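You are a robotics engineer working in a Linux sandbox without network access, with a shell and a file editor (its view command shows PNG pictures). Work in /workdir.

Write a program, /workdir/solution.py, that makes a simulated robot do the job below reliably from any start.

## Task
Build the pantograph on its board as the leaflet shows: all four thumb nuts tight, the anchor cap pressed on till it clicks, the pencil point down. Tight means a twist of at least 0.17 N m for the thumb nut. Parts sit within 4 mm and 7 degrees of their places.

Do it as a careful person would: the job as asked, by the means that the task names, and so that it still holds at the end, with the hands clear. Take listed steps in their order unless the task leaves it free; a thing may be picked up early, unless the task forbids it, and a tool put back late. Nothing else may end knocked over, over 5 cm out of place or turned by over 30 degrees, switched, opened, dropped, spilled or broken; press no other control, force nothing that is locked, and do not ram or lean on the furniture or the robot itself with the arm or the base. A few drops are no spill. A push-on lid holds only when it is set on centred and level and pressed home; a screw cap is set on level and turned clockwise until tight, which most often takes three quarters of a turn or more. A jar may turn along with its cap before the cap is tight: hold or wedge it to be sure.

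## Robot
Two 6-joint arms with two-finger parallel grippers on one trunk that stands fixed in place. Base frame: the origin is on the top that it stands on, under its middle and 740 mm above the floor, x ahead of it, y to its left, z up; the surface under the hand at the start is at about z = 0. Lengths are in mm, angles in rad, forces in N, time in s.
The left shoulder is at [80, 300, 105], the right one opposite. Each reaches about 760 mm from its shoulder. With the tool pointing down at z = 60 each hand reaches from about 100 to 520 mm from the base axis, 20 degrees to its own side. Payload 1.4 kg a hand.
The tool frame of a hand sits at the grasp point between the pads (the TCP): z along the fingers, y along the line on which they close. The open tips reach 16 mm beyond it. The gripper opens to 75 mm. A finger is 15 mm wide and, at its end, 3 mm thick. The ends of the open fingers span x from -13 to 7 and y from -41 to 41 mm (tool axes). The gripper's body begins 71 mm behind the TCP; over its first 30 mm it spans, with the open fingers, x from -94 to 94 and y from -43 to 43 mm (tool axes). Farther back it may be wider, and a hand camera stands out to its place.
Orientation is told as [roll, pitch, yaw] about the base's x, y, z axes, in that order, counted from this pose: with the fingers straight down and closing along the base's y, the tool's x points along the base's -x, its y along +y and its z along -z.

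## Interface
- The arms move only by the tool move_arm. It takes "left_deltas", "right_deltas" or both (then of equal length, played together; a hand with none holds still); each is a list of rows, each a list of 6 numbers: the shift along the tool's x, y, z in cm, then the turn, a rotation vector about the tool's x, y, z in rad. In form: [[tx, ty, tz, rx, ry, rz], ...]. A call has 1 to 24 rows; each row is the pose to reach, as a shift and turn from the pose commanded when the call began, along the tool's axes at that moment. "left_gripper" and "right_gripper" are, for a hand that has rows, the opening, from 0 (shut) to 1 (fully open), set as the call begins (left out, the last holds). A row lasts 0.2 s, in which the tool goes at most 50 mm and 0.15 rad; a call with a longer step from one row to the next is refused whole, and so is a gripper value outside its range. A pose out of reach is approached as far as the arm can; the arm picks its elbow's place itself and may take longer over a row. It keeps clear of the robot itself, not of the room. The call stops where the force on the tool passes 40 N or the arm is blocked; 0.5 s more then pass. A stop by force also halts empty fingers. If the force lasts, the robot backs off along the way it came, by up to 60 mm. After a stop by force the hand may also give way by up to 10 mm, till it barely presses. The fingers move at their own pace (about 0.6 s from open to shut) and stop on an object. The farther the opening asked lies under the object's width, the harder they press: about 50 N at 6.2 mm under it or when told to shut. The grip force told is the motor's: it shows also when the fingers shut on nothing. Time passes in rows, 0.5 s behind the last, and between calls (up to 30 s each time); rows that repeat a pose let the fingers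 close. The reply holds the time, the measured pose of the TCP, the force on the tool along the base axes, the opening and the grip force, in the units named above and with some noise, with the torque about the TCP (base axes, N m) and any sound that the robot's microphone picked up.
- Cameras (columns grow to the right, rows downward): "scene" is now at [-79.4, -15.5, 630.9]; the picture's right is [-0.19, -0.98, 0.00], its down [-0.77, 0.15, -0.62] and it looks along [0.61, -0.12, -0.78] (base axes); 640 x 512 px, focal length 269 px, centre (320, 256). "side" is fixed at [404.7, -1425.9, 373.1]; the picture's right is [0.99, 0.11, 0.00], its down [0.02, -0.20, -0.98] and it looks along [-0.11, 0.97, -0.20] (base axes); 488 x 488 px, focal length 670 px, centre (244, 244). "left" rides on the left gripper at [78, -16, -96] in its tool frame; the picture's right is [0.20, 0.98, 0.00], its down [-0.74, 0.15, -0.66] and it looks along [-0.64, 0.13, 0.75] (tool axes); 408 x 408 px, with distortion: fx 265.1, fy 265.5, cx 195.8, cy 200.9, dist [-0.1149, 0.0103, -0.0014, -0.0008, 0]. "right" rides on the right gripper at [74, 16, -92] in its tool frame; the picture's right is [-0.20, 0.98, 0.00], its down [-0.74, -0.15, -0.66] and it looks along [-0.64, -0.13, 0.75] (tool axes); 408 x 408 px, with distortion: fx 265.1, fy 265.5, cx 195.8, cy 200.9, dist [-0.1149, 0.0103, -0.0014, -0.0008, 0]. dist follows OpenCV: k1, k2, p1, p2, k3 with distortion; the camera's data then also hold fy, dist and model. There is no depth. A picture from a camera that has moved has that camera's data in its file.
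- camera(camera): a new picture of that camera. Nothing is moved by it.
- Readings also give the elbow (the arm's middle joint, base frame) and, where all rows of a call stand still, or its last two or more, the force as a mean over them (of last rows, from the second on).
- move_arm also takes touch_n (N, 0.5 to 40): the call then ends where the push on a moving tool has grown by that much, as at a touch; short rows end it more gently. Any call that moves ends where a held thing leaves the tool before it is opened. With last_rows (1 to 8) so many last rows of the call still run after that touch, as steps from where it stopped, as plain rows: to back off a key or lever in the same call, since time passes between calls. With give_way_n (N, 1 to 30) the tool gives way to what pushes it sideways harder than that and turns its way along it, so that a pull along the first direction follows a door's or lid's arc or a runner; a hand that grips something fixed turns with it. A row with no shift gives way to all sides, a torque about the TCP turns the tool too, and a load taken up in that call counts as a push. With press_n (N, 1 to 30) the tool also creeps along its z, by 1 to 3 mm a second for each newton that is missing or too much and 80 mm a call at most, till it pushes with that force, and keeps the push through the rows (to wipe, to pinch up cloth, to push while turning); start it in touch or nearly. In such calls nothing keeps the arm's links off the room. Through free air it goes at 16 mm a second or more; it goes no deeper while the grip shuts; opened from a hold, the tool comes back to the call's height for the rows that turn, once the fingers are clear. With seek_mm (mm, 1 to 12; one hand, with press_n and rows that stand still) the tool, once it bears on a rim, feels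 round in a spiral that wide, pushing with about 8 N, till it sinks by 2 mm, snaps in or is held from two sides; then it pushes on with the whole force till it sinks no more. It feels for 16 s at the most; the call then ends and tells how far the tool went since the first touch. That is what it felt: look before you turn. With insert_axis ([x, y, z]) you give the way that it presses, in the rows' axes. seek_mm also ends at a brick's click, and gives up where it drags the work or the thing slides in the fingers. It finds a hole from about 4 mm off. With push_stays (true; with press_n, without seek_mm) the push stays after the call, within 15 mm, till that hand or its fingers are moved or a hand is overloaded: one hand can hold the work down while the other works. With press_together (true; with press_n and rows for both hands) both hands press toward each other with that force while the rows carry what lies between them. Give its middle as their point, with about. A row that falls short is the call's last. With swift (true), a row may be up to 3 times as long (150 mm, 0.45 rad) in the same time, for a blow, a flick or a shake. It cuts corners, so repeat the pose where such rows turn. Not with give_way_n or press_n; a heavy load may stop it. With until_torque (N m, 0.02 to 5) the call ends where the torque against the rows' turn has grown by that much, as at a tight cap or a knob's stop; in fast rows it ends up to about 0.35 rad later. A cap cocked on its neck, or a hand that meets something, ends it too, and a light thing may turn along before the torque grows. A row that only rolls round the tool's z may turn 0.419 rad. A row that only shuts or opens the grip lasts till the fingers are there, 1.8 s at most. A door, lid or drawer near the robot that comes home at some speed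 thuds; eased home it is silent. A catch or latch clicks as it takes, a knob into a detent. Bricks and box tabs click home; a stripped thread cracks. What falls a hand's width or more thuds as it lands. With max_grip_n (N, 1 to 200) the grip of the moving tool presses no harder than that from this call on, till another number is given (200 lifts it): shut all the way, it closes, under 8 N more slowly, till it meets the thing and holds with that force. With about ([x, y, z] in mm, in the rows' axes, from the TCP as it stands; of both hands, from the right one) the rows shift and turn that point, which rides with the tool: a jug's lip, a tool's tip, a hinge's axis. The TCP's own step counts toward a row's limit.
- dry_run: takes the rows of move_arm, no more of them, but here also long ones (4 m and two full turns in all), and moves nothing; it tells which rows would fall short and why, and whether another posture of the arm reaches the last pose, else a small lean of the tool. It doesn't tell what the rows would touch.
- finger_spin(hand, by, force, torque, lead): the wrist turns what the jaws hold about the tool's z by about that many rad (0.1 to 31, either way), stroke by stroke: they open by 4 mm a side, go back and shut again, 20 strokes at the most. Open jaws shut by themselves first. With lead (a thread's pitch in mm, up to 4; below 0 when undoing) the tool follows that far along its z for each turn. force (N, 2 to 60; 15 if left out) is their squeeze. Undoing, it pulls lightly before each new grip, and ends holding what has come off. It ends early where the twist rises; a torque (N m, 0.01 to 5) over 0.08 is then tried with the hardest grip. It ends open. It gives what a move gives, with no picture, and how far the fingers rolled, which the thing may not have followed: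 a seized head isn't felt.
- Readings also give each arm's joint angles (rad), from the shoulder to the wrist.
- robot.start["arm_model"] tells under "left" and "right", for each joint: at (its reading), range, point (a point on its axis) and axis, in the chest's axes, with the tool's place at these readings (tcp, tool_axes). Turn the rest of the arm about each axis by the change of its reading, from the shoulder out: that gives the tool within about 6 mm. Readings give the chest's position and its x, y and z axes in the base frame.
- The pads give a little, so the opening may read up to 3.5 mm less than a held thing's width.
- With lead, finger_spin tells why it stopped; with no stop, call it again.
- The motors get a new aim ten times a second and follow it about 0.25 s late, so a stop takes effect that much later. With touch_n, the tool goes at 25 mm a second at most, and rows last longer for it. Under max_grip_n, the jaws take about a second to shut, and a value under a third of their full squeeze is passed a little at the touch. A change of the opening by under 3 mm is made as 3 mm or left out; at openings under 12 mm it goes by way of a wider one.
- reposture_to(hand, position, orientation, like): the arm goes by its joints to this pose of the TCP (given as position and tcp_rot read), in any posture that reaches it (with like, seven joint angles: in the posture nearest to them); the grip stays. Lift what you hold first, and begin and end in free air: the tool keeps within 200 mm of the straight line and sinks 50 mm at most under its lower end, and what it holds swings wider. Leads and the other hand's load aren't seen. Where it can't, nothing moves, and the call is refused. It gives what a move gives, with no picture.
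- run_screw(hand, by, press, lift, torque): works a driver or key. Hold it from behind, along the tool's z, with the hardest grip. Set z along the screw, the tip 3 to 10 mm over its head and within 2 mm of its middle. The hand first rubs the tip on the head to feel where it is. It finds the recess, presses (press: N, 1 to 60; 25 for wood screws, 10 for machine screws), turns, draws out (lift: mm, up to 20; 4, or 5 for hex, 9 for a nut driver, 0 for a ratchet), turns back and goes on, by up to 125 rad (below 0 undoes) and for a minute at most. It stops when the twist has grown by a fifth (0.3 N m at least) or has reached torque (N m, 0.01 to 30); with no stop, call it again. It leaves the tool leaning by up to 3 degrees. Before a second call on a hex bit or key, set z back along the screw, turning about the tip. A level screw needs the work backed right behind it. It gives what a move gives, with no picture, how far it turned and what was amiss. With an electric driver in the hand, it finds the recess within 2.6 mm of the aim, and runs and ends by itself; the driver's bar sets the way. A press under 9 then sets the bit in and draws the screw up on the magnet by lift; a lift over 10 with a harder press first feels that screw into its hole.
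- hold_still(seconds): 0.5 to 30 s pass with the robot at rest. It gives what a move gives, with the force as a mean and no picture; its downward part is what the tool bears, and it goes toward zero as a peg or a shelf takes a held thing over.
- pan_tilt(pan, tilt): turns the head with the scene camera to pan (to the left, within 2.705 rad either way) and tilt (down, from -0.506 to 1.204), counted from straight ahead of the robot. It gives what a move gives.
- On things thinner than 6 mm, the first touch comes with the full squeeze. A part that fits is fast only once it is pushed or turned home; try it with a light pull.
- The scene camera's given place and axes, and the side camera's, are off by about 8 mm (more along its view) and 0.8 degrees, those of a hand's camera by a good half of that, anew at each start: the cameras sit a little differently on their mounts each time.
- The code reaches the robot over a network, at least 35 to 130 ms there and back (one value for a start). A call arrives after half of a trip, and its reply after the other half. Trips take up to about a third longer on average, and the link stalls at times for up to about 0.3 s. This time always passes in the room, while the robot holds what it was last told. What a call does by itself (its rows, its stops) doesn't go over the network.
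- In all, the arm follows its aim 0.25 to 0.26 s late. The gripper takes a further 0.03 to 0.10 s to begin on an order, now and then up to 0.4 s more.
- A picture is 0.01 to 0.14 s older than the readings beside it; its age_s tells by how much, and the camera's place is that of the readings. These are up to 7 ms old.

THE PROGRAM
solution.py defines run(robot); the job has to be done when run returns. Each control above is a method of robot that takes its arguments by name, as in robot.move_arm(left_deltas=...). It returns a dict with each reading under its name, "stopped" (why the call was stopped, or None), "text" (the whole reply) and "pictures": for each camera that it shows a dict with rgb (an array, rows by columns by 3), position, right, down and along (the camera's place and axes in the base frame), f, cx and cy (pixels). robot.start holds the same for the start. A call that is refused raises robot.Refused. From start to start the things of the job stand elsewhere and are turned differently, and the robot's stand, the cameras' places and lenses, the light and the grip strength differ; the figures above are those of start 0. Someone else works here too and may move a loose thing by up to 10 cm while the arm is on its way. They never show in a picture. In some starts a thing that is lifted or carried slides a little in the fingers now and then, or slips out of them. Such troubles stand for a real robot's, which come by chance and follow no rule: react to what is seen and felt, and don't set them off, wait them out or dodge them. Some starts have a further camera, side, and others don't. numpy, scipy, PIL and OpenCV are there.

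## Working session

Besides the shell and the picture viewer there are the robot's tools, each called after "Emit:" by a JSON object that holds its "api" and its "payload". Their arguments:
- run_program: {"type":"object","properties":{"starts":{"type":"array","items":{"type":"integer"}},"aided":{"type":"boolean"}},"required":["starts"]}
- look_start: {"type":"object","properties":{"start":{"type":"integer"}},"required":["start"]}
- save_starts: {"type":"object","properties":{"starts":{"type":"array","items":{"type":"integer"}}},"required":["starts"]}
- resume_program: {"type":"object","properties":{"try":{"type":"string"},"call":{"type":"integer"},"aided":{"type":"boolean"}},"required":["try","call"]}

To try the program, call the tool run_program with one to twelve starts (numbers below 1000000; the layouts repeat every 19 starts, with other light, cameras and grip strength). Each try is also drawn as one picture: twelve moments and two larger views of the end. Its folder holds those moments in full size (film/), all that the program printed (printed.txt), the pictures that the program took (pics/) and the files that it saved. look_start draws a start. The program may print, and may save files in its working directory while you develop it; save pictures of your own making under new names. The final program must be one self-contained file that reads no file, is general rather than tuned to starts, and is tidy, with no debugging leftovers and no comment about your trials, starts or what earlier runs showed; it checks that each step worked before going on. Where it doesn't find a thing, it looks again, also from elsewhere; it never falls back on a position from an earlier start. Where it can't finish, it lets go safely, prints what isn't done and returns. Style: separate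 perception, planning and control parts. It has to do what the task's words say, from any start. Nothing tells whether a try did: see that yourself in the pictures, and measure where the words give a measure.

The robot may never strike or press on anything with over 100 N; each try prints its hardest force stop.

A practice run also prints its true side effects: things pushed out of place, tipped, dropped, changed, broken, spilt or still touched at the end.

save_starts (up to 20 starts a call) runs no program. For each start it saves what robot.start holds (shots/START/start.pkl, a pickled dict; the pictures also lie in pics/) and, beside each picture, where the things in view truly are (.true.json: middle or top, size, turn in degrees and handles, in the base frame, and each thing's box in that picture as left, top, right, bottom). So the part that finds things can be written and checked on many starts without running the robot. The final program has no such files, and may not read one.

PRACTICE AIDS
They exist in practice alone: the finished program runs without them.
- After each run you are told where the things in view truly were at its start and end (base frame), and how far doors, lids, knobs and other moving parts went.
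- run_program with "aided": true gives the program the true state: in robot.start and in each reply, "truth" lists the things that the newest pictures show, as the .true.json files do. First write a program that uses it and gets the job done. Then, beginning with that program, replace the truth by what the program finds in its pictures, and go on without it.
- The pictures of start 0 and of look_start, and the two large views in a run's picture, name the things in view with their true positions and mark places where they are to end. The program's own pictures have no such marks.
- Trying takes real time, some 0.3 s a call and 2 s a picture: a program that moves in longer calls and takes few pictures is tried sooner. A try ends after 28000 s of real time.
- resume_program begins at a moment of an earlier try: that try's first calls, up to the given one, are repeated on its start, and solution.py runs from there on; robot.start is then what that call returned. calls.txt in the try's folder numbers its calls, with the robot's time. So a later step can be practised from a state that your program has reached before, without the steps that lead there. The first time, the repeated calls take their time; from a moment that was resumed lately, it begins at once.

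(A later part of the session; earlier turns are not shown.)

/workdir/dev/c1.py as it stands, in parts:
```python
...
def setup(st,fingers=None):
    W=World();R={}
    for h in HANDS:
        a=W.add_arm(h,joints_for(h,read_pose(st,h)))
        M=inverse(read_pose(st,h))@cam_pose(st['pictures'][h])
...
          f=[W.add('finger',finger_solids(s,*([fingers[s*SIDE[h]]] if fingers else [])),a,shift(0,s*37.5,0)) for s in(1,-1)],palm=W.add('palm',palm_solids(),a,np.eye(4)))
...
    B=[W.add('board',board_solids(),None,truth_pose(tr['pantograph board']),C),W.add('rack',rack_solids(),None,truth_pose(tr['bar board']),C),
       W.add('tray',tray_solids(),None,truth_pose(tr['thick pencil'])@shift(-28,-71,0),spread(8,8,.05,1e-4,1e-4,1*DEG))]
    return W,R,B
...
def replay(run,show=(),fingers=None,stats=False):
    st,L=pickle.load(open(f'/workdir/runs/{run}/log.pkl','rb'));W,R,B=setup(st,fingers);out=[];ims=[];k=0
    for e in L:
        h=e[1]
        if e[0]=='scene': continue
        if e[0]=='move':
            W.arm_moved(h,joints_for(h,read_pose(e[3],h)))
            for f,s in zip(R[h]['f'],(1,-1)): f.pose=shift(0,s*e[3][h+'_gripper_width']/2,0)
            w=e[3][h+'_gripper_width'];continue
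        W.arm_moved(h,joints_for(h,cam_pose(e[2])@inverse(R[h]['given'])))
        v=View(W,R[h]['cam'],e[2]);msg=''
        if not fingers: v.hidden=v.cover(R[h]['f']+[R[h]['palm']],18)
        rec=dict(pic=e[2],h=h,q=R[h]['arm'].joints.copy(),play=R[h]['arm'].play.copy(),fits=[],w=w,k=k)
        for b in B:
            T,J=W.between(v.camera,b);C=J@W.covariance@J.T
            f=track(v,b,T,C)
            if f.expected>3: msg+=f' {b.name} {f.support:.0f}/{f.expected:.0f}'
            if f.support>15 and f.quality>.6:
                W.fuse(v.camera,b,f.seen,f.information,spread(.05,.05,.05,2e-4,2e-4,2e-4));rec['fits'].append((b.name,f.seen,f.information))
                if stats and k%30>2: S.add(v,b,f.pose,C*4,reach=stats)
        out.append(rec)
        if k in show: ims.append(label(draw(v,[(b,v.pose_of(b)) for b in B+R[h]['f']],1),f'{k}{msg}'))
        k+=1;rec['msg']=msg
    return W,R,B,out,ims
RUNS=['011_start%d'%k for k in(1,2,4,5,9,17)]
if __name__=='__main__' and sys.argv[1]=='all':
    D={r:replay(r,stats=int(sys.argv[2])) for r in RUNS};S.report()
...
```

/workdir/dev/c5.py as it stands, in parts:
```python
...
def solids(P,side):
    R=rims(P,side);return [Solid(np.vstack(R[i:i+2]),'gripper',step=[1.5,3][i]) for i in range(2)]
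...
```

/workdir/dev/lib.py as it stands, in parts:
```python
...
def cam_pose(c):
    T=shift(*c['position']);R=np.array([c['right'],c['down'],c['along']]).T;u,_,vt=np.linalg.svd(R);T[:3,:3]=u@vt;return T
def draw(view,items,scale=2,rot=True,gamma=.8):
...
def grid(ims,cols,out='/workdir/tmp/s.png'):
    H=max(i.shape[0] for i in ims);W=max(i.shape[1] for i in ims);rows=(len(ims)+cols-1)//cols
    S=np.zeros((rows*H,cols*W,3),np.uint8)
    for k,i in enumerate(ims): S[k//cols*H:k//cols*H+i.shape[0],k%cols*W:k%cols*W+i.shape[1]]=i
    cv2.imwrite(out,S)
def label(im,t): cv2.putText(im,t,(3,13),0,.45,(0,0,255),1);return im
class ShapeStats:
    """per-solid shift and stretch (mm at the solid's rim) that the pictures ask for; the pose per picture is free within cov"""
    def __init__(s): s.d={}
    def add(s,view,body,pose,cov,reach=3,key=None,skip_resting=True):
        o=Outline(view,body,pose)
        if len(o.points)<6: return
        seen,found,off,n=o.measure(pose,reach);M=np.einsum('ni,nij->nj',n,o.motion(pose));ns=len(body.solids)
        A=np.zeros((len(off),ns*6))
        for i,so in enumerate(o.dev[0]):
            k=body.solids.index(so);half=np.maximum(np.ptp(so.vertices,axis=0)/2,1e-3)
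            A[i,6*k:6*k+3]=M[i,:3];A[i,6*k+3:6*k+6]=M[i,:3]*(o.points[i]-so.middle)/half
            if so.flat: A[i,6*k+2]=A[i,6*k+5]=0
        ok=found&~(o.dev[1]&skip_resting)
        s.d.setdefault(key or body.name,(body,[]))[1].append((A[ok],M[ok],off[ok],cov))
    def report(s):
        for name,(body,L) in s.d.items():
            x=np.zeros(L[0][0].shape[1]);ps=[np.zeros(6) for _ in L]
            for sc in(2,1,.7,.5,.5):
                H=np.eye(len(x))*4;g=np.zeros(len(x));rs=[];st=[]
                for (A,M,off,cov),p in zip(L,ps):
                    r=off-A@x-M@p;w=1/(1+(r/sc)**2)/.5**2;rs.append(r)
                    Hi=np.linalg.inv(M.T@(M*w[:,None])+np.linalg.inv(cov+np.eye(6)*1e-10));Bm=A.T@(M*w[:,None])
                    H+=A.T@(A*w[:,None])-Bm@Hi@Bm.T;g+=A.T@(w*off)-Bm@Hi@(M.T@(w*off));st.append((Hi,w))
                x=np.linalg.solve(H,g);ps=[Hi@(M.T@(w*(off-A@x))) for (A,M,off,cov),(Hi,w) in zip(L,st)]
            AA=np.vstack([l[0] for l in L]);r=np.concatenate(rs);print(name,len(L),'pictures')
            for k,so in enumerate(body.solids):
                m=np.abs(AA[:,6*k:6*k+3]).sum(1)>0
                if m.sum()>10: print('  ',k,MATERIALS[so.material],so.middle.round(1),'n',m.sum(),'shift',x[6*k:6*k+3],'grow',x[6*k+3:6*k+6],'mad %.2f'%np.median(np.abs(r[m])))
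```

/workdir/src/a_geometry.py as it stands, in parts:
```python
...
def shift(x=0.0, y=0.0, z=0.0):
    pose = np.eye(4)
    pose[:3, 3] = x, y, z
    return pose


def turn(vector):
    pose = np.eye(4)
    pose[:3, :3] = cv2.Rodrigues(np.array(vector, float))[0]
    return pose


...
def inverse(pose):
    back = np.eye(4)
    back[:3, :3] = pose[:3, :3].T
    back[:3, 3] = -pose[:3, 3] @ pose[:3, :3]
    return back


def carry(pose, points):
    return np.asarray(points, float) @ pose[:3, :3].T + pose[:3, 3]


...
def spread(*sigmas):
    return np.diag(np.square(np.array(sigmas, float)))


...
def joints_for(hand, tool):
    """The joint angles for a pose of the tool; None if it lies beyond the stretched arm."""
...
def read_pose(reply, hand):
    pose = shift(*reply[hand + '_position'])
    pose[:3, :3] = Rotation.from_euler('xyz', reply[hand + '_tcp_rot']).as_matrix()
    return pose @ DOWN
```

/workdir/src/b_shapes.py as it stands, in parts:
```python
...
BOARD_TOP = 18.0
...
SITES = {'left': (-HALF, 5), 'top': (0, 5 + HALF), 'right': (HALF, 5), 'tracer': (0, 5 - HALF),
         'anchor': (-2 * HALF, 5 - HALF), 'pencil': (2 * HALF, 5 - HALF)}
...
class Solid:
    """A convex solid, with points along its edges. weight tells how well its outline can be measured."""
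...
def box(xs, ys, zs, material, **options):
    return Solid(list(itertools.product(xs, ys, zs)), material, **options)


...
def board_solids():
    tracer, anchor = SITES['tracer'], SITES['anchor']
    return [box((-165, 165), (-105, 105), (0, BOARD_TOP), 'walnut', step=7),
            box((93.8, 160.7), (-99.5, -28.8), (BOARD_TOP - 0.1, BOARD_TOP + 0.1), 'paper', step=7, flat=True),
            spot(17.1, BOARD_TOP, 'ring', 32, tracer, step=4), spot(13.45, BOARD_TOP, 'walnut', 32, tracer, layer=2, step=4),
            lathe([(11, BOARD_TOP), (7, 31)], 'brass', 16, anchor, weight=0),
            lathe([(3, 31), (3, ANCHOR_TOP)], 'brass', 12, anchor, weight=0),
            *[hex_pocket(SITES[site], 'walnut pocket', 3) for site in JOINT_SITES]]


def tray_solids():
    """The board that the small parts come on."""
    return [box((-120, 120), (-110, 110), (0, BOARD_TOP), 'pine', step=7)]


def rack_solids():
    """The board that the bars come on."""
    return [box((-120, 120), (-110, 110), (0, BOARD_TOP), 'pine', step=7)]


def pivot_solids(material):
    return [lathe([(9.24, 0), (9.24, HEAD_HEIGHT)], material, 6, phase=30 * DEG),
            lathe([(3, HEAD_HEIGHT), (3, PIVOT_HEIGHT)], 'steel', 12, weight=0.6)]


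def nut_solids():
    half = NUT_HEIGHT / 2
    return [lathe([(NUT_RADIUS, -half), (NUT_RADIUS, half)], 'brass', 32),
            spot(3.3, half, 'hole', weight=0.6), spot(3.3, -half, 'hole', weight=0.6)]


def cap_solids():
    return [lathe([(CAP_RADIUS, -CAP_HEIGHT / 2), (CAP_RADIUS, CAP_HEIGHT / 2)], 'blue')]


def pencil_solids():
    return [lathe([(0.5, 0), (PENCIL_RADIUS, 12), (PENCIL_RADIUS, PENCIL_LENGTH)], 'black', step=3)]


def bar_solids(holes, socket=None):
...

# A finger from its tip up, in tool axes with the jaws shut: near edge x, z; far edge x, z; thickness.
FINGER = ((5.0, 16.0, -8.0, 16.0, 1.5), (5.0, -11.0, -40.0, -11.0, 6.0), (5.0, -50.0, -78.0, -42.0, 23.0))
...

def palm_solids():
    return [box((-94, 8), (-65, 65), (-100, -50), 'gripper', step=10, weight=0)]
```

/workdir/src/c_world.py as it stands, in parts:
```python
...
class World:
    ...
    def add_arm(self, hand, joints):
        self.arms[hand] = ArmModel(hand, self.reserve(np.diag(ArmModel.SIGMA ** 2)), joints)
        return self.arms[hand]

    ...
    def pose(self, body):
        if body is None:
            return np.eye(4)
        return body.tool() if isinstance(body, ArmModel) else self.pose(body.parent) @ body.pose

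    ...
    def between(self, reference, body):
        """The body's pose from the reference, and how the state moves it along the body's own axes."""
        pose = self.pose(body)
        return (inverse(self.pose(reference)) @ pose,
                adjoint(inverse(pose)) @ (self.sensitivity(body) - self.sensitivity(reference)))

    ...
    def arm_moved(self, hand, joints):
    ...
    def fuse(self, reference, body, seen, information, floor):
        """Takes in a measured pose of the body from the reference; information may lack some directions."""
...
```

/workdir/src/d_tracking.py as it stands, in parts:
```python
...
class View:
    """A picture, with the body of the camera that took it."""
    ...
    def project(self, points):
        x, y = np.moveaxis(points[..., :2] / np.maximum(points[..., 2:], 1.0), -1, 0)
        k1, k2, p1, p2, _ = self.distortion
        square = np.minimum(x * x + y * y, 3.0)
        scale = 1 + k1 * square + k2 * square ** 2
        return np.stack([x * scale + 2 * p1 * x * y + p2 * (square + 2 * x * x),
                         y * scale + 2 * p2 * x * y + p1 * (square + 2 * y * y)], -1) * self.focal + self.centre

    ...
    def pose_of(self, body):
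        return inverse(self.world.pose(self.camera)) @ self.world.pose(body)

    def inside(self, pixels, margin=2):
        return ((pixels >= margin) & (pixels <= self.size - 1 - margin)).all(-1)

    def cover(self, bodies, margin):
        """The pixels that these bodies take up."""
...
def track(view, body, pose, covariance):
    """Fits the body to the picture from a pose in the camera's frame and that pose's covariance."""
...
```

View /workdir/tmp/s.png

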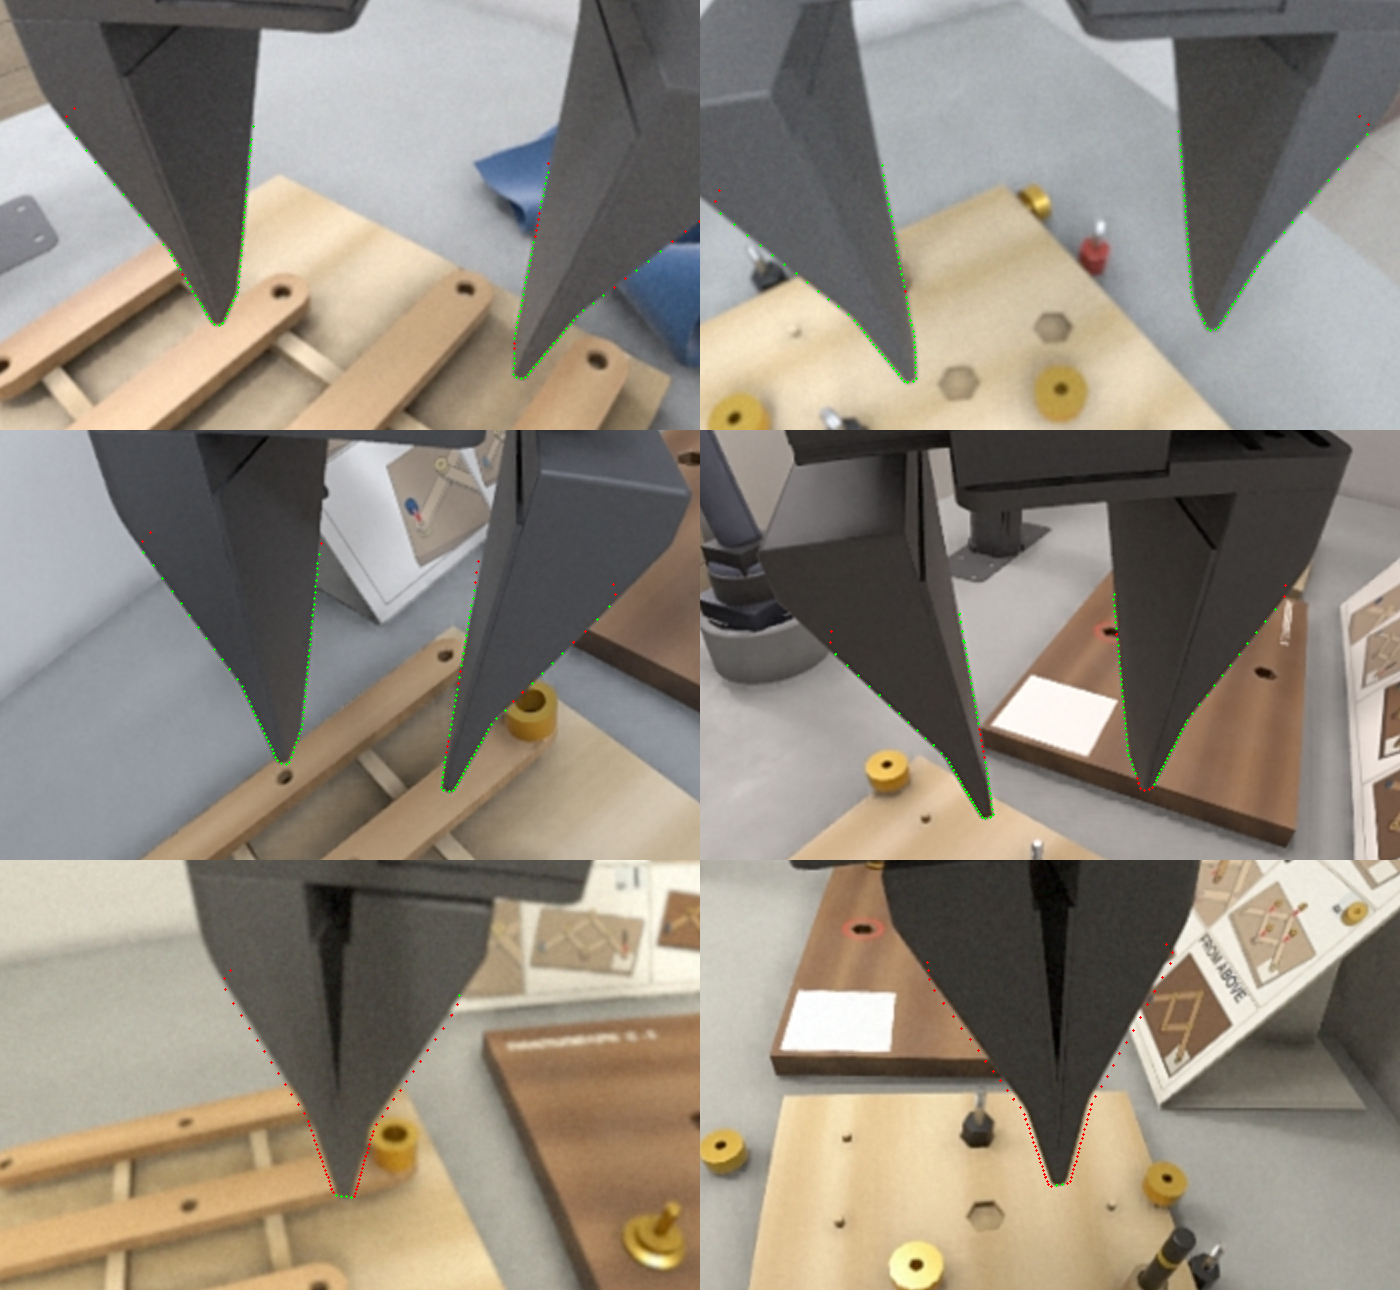

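```bash
cd /workdir; python - <<'EOF'
s=open('src/b_shapes.py').read()
a=s.index("# A finger from its tip up");b=s.index("def palm_solids")
s=s[:a]+'''# Three sections of a finger from its tip up, in tool axes with the jaws shut.
FINGER = np.array([[(6.5, 0, 13.85), (6.5, 2.6, 13.85), (-5.8, 0, 13.85), (-5.8, 1.5, 13.85)],
                   [(6.8, 0.66, -13.4), (6.8, 7.3, -13.4), (-33.4, 0.7, -19.05), (-33.4, 6, -19.05)],
                   [(6.9, 2.5, -45.4), (6.9, 20.6, -45.4), (-74.3, 1.55, -42.6), (-74.3, 23.2, -42.6)]])


def finger_solids(side):
    sections = FINGER * [1, side, 1]
    return [Solid(np.vstack(sections[:2]), 'gripper', step=1.5), Solid(np.vstack(sections[1:]), 'gripper', step=3)]


def palm_solids():
    return [box((-94, 8), (-65, 65), (-100, -42), 'gripper', step=10, weight=0)]
'''
s=s.replace("box((-165, 165), (-105, 105), (0, BOARD_TOP), 'walnut', step=7)","box((-165.2, 165.2), (-105.2, 105.2), (0, BOARD_TOP), 'walnut', step=7)")
s=s.replace("box((93.8, 160.7), (-99.5, -28.8)","box((94.0, 160.6), (-99.5, -28.95)")
open('src/b_shapes.py','w').write(s)
EOF
cat > dev/c6.py <<'EOF'
from lib import *
RUNS=['011_start%d'%k for k in(1,2,4,5,9,17)]
def truth_pose(t,z=0): return shift(t['centre'][0],t['centre'][1],z)@turn(Z*t['yaw']*DEG)
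def setup(st):
    W=World();R={}
    for h in HANDS:
        a=W.add_arm(h,joints_for(h,read_pose(st,h)))
        M=inverse(read_pose(st,h))@cam_pose(st['pictures'][h])
        R[h]=dict(arm=a,given=M,cam=W.add('camera',[],a,M,spread(3.7,3.7,4,*[.005]*3)),
          f=[W.add('finger',finger_solids(s),a,shift(0,s*37.5,0)) for s in(1,-1)],palm=W.add('palm',palm_solids(),a,np.eye(4)))
    tr={t['name']:t for t in st['truth']};C=spread(.5,.5,.05,1e-4,1e-4,.4*DEG)
    B=[W.add('board',board_solids(),None,truth_pose(tr['pantograph board']),C),W.add('rack',rack_solids(),None,truth_pose(tr['bar board']),C),
       W.add('tray',tray_solids(),None,truth_pose(tr['thick pencil'])@shift(-28,-71,0),spread(2,2,.05,1e-4,1e-4,1*DEG))]
    P=[]
    for t in st['truth']:
        n=t['name'];z=t.get('foot_top_z',[0])[0]
        if t.get('tilt',0) not in(0,1,180): continue
        so,dz={'pivot':(pivot_solids('black'),0),'tracer pivot':(pivot_solids('red'),0),'thumb nut':(nut_solids(),7),'anchor cap':(cap_solids(),9),'thick pencil':(pencil_solids(),0),
          'plain long bar':(bar_solids((-95,0,95)),0),'socket bar':(bar_solids((-95,0),95),0),'short bar':(bar_solids((-47.5,47.5)),0)}.get(n,(None,0))
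        if so: P.append(W.add(n,so,None,truth_pose(t,z+dz),spread(1,1,.1,1e-3,1e-3,1*DEG)))
    return W,R,B,P
S=ShapeStats()
def replay(run,visit=None):
    st,L=pickle.load(open(f'/workdir/runs/{run}/log.pkl','rb'));W,R,B,P=setup(st);k=0
    for e in L:
        h=e[1]
        if e[0]=='scene': continue
        if e[0]=='move':
            W.arm_moved(h,joints_for(h,read_pose(e[3],h)));w=e[3][h+'_gripper_width']
            for f,s in zip(R[h]['f'],(1,-1)): f.pose=shift(0,s*w/2,0)
            continue
        W.arm_moved(h,joints_for(h,cam_pose(e[2])@inverse(R[h]['given'])))
        v=View(W,R[h]['cam'],e[2]);fits={}
        for b in R[h]['f']*(w>10 and k%30<4)+B+P:
            T,J=W.between(v.camera,b);C=J@W.covariance@J.T
            if b in P and (k%30<2 or np.linalg.norm(T[:3,3])>260): continue
            f=track(v,b,T,C);fits[b]=f,C
            if f.support>8 and f.quality>.55: W.fuse(v.camera,b,f.seen,f.information,spread(*[.05 if b in B else .4]*3,*[2e-4 if b in B else .01]*3))
            if b.name=='finger': v.hidden=v.cover(R[h]['f']+[R[h]['palm']],3)
        if visit: visit(k,v,fits,W)
        k+=1
    return W,R,B,P
if __name__=='__main__':
    best={};Q={}
    def visit(k,v,fits,W):
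        for b,(f,C) in fits.items():
            if b.name=='finger' or f.expected<8: continue
            Q.setdefault(b.name,[]).append(f.quality)
            if f.quality>.4: S.add(v,b,f.pose,C,skip_resting=False)
            key=b.name;T=f.pose
            if b.name in('rack','tray'): continue
            c=carry(T,[*SITES['anchor'],30]) if b.name=='board' else carry(T,[95 if 'socket' in key else 47,0,8] if 'bar' in key else b.solids[0].middle+[0,0,5]);p=v.project(c)
            if v.inside(p,45) and not v.hidden[int(p[1])-25:int(p[1])+25,int(p[0])-25:int(p[0])+25].any():
                im=draw(v,[(b,T)],4,False);x,y=(p*4).astype(int);best.setdefault(key,[]).append((np.linalg.norm(c),im[y-160:y+160,x-160:x+160][::-1,::-1].copy()))
                best[key]=sorted(best[key],key=lambda a:a[0])[:3]
    for r in RUNS:
        W,R,B,P=replay(r,visit)
        print([(p.name[:5],carry(inverse(B[2].pose),p.pose[:3,3]).round(1).tolist()) for p in P if 'penc' in p.name or 'pivot' in p.name and p.pose[2,3]>5],[carry(inverse(B[1].pose),p.pose[:3,3]).round(1).tolist() for p in P if 'bar' in p.name])
    S.report();print({k:np.percentile(q,[10,50]).round(2).tolist() for k,q in Q.items()})
    grid([i for k in best for d,i in best[k][:3 if k in('board','pivot') else 2]],5)
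EOF
cd dev; time python c6.py
```

```text
[('pivot', [-28.1, 4.7, 13.1]), ('thick', [27.9, 75.9, 4.1])] [[0.5, 83.8, 26.0], [0.5, 28.2, 26.0], [0.5, -28.1, 26.0], [0.3, -84.2, 26.0]]
[('pivot', [-84.7, 4.7, 13.1]), ('pivot', [-28.5, 4.8, 13.1]), ('thick', [27.6, 75.7, 4.1])] [[0.7, 84.0, 26.0], [0.6, 27.8, 26.0], [0.6, -28.2, 26.0], [0.7, -84.1, 26.0]]
[('pivot', [-84.9, 4.7, 13.1]), ('thick', [27.9, 75.2, 4.2])] [[0.4, 84.1, 26.0], [0.2, 27.5, 26.1], [0.3, -28.7, 26.0], [0.2, -84.6, 26.0]]
[('pivot', [-85.4, 4.9, 13.0]), ('trace', [83.6, 4.6, 13.1]), ('thick', [28.4, 76.0, 4.1])] [[0.7, 83.8, 26.0], [0.6, 27.9, 26.1], [0.5, -28.4, 26.0], [0.6, -84.5, 26.1]]
[('pivot', [-84.7, 4.5, 13.1]), ('pivot', [-28.5, 4.9, 13.1]), ('thick', [26.3, 77.2, 4.1])] [[1.0, 83.7, 26.0], [0.7, 27.5, 25.9], [0.5, -28.6, 26.0], [0.5, -84.5, 26.0]]
[('pivot', [27.7, 4.6, 13.1]), ('trace', [83.3, 4.7, 13.1]), ('thick', [28.2, 75.3, 4.1])] [[0.3, 83.9, 26.0], [0.3, 27.6, 26.0], [0.4, -28.3, 26.0], [0.3, -84.4, 26.0]]
rack 137 pictures
   0 pine [0. 0. 9.] n 5897 shift [ 0.09 -0.06  0.09] grow [ 0.04 -0.11 -0.45] mad 0.11
board 283 pictures
   0 walnut [0. 0. 9.] n 15918 shift [-0.09  0.21  0.22] grow [ 0.12  0.09 -0.14] mad 0.10
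   1 paper [127.3 -64.2  18. ] n 4899 shift [-0.04  0.1   0.  ] grow [-0.03  0.04  0.  ] mad 0.14
   2 ring [  0.  -62.2  18. ] n 4468 shift [-0.14  0.12  0.  ] grow [0.03 0.06 0.  ] mad 0.20
   3 walnut [  0.  -62.2  18. ] n 3720 shift [-0.13  0.08  0.  ] grow [-0.   -0.02  0.  ] mad 0.17
   6 walnut pocket [-67.2   5.   18. ] n 2737 shift [-0.02 -0.19  0.  ] grow [0.16 0.06 0.  ] mad 0.35
   7 walnut pocket [ 0.  72.2 18. ] n 2564 shift [-0.   -0.13  0.  ] grow [ 0.01 -0.18  0.  ] mad 0.21
   8 walnut pocket [67.2  5.  18. ] n 2925 shift [ 0.09 -0.31  0.  ] grow [0.23 0.14 0.  ] mad 0.38
   9 walnut pocket [  0.  -62.2  18. ] n 2245 shift [ 0.06 -0.25  0.  ] grow [0.36 0.2  0.  ] mad 0.50
socket bar 46 pictures
   0 beech [0. 0. 4.] n 29 shift [-0.35  0.26  0.31] grow [-0.19 -0.13  0.31] mad 0.11
   2 hole [-95.   0.   8.] n 479 shift [0.03 0.06 0.  ] grow [0.04 0.02 0.  ] mad 0.11
   4 hole [0. 0. 8.] n 542 shift [ 0.1  -0.07  0.  ] grow [0.14 0.08 0.  ] mad 0.16
   5 brass [95.  0. 15.] n 628 shift [-0.04  0.14  0.45] grow [0.76 0.66 0.1 ] mad 0.19
   6 hole [95.  0. 22.] n 151 shift [ 0.3  -0.48  0.  ] grow [-0.34 -0.71  0.  ] mad 1.04
plain long bar 33 pictures
   0 beech [0. 0. 4.] n 253 shift [-0.2   0.27  0.28] grow [-0.14 -0.02  0.28] mad 0.06
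   2 hole [-95.   0.   8.] n 363 shift [-0.03 -0.19  0.  ] grow [ 0.02 -0.    0.  ] mad 0.17
   4 hole [0. 0. 8.] n 379 shift [ 0.09 -0.11  0.  ] grow [ 0.08 -0.03  0.  ] mad 0.11
   6 hole [95.  0.  8.] n 242 shift [-0.05  0.06  0.  ] grow [0.05 0.03 0.  ] mad 0.14
short bar 82 pictures
   0 beech [0. 0. 4.] n 43 shift [-0.07 -0.05  0.07] grow [-0.01  0.04  0.07] mad 0.07
   2 hole [-47.5   0.    8. ] n 912 shift [0.04 0.01 0.  ] grow [0.14 0.11 0.  ] mad 0.18
   4 hole [47.5  0.   8. ] n 905 shift [-0.01  0.02  0.  ] grow [0.1  0.09 0.  ] mad 0.17
tray 152 pictures
   0 pine [0. 0. 9.] n 6940 shift [ 0.01  0.03 -0.19] grow [-0.04 -0.05 -0.35] mad 0.10
thumb nut 64 pictures
   0 brass [0. 0. 0.] n 2468 shift [-0.01  0.04  1.71] grow [-0.51 -0.49 -1.58] mad 0.23
   1 hole [0. 0. 7.] n 595 shift [ 0.01 -0.07  0.  ] grow [-1.29 -1.44  0.  ] mad 0.50
pivot 34 pictures
   0 black [0. 0. 9.] n 856 shift [ 0.21  0.12 -0.1 ] grow [ 0.31  0.27 -1.05] mad 0.37
   1 steel [ 0.  0. 30.] n 802 shift [-0.03  0.02  0.72] grow [-0.22 -0.13 -1.48] mad 0.35
thick pencil 6 pictures
   0 black [ 0.  0. 40.] n 219 shift [-0.06 -0.02  0.04] grow [-0.38 -0.29  0.03] mad 0.36
anchor cap 9 pictures
   0 blue [0. 0. 0.] n 314 shift [-0.11 -0.07 -0.21] grow [-0.39 -0.45 -1.18] mad 0.14
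tracer pivot 3 pictures
   0 red [0. 0. 9.] n 78 shift [ 0.04 -0.03 -0.21] grow [ 0.81  0.08 -0.21] mad 0.28
   1 steel [ 0.  0. 30.] n 74 shift [-0.04  0.03  0.23] grow [-0.24 -0.3   0.21] mad 0.29
{'rack': [0.74, 0.93], 'board': [0.89, 0.95], 'socket bar': [0.49, 0.79], 'plain long bar': [0.91, 0.95], 'short bar': [0.82, 0.94], 'tray': [0.68, 0.93], 'thumb nut': [0.49, 0.7], 'pivot': [0.55, 0.73], 'thick pencil': [0.48, 0.56], 'anchor cap': [0.78, 0.94], 'tracer pivot': [0.65, 0.68]}
real	0m30.658s
user	0m30.903s
sys	0m0.524s
```

View /workdir/tmp/s.png

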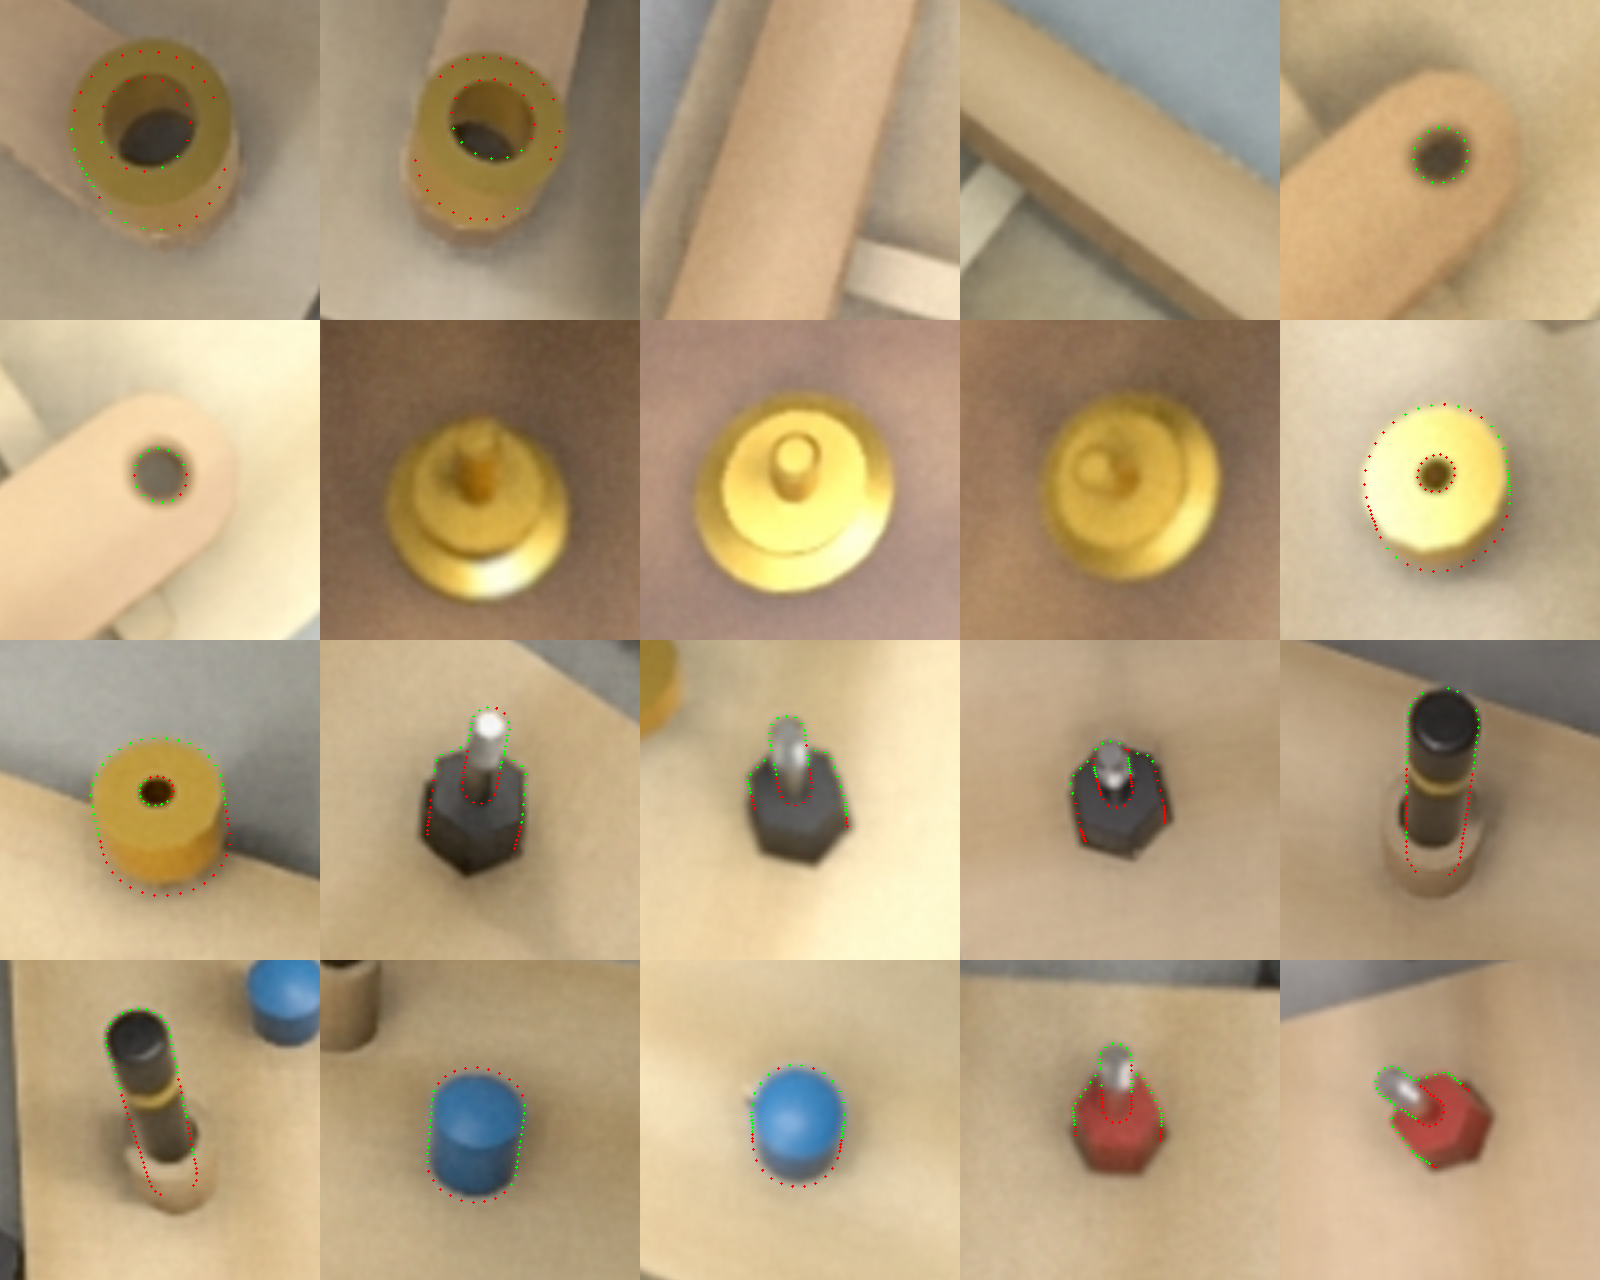

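```bash
cd /workdir/dev; python - <<'EOF'
import json,pickle
for s in range(19):
    st=pickle.load(open(f'/workdir/shots/{s}/start.pkl','rb'));T={}
    for c in('scene','side','left','right'):
        try:
            for t in json.load(open(f'/workdir/shots/{s}/pics/000_{c}.true.json'))['things']: T[(t['name'],tuple(t['centre']))]=t
        except FileNotFoundError: pass
    print(s,[(t['name'][-3:],t['tilt'],int(t['centre'][2])) for t in T.values() if t.get('tilt',0)>2])
EOF
cat > c7.py <<'EOF'
from c6 import *
best={}
def visit(k,v,fits,W):
    for i,t in enumerate(st['truth']):
        if t.get('tilt',0)>2:
            c=carry(inverse(W.pose(v.camera)),t['centre']);p=v.project(c)
            if c[2]>0 and v.inside(p,30) and not v.hidden[int(p[1])-12:int(p[1])+12,int(p[0])-12:int(p[0])+12].any():
                im=draw(v,[],5,False);x,y=(p*5).astype(int);best.setdefault((r,i),[]).append((np.linalg.norm(c),label(im[y-130:y+130,x-130:x+130][::-1,::-1].copy(),f"{r[9:]} {t['tilt']} z{t['centre'][2]}")))
for r in RUNS:
    st=pickle.load(open(f'/workdir/runs/{r}/log.pkl','rb'))[0];replay(r,visit)
grid([i for k in best for d,i in sorted(best[k],key=lambda a:a[0])[:3]],6)
EOF
python c7.py
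```

```text
0 [('nut', 180, 7)]
1 [('nut', 90, 12), ('cap', 90, 9)]
2 [('nut', 90, 12), ('cap', 88, 9)]
3 [('nut', 52, 11)]
4 [('nut', 28, 9)]
5 []
6 [('nut', 180, 7)]
7 []
8 [('nut', 180, 7), ('nut', 38, 10)]
9 [('nut', 53, 11), ('nut', 52, 11)]
10 [('nut', 180, 7)]
11 []
12 [('nut', 90, 12), ('nut', 54, 11)]
13 [('nut', 34, 9)]
14 [('nut', 90, 12), ('nut', 53, 11)]
15 [('cap', 88, 9)]
16 [('nut', 36, 9)]
17 []
18 [('nut', 7, 26)]
```

View /workdir/tmp/s.png

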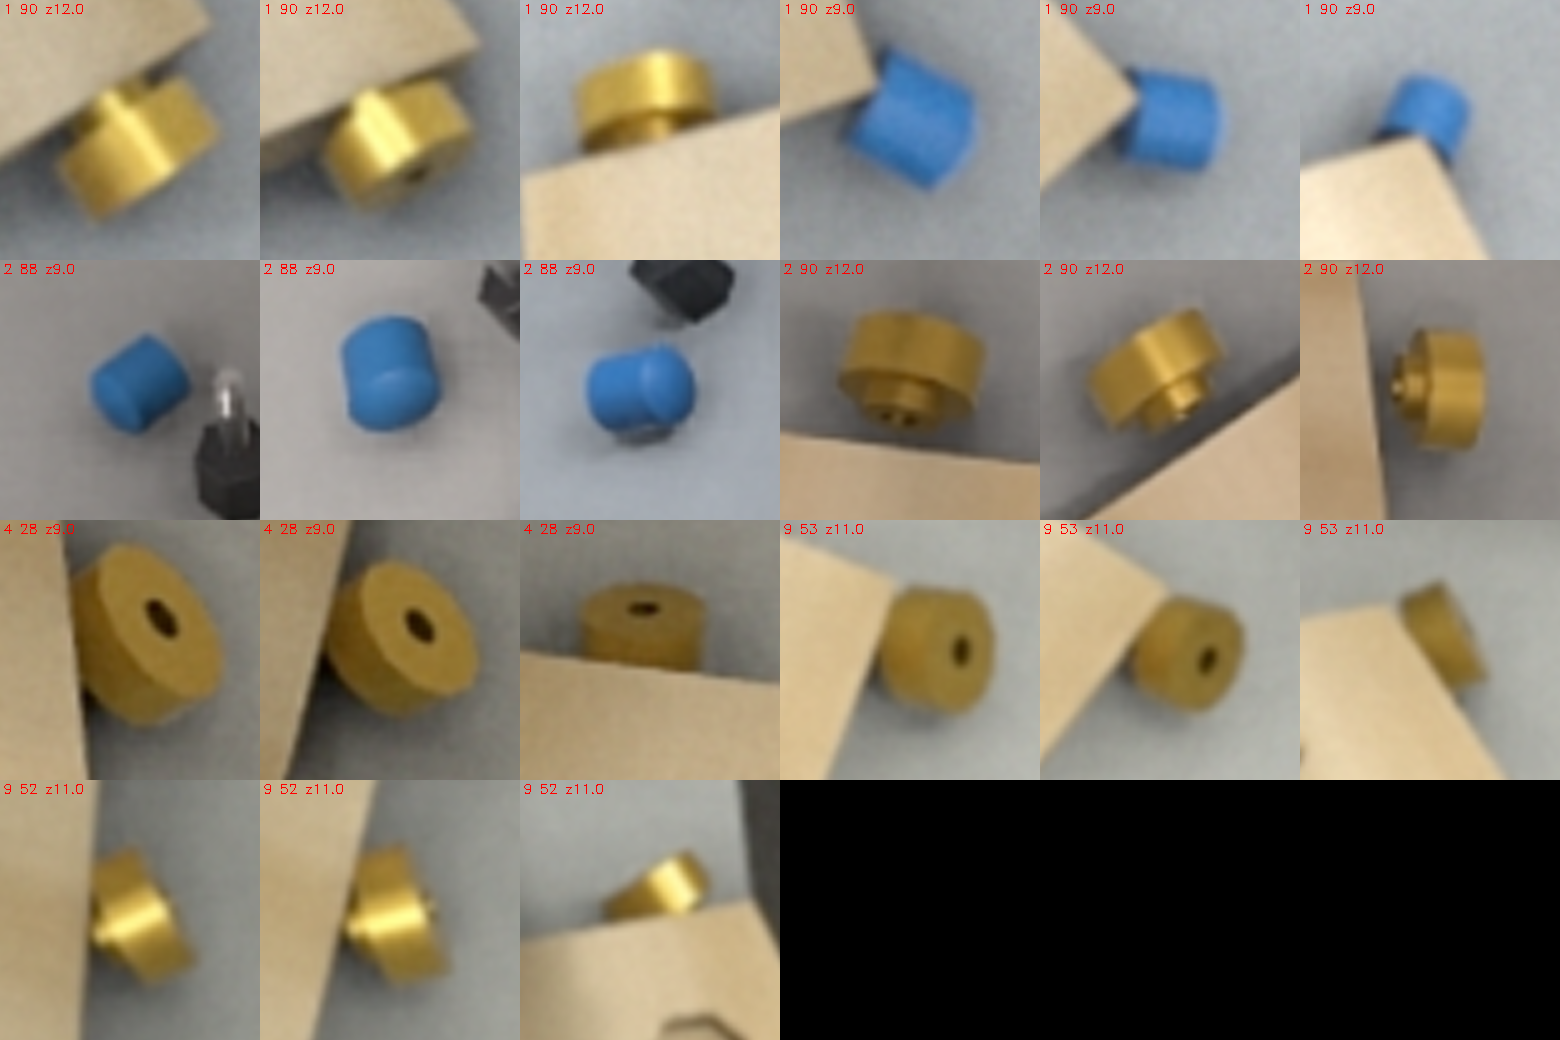

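```bash
cd /workdir/dev; cat > c8.py <<'EOF'
from c6 import *
acc={}
def visit(k,v,fits,W):
    for b,(f,C) in fits.items():
        if b.name in('tray','rack') and f.support>25 and k%30>2:
            z=18 if b.name=='tray' else 26
            U,V=np.meshgrid(np.arange(-130,130,.4),-np.arange(-120,120,.4));c=carry(v.pose_of(b),np.stack([U,V,0*U+z],-1));p=v.project(c).astype(np.float32)
            im=cv2.remap(v.image,p[...,0],p[...,1],cv2.INTER_LINEAR);ok=(cv2.remap(v.hidden.astype(np.uint8),p[...,0],p[...,1],cv2.INTER_NEAREST,borderValue=1)==0)&(np.linalg.norm(c,axis=-1)<260)
            if ok.sum()>1000: acc.setdefault(b.name,[]).append(np.where(ok[...,None],im/np.median(im[ok],0)*[200,180,150],np.nan).astype(np.float16))
for r in RUNS[2:5]: replay(r,visit)
ims=[]
for k in acc:
    im=np.nan_to_num(np.nanmedian(np.array(acc[k][:24],np.float32),0)).clip(0,255).astype(np.uint8)[...,::-1].copy()
    for u in range(-120,121,20): cv2.putText(im,str(u),(int((u+130)/.4),595),0,.33,(0,0,255));cv2.line(im,(int((u+130)/.4),570),(int((u+130)/.4),585),(0,0,255));cv2.putText(im,str(u),(0,int((120-u)/.4)),0,.33,(0,0,255));cv2.line(im,(20,int((120-u)/.4)),(32,int((120-u)/.4)),(0,0,255))
    ims.append(im)
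grid(ims,2)
EOF
python c8.py 2>/dev/null
```

```text
(no output)
```

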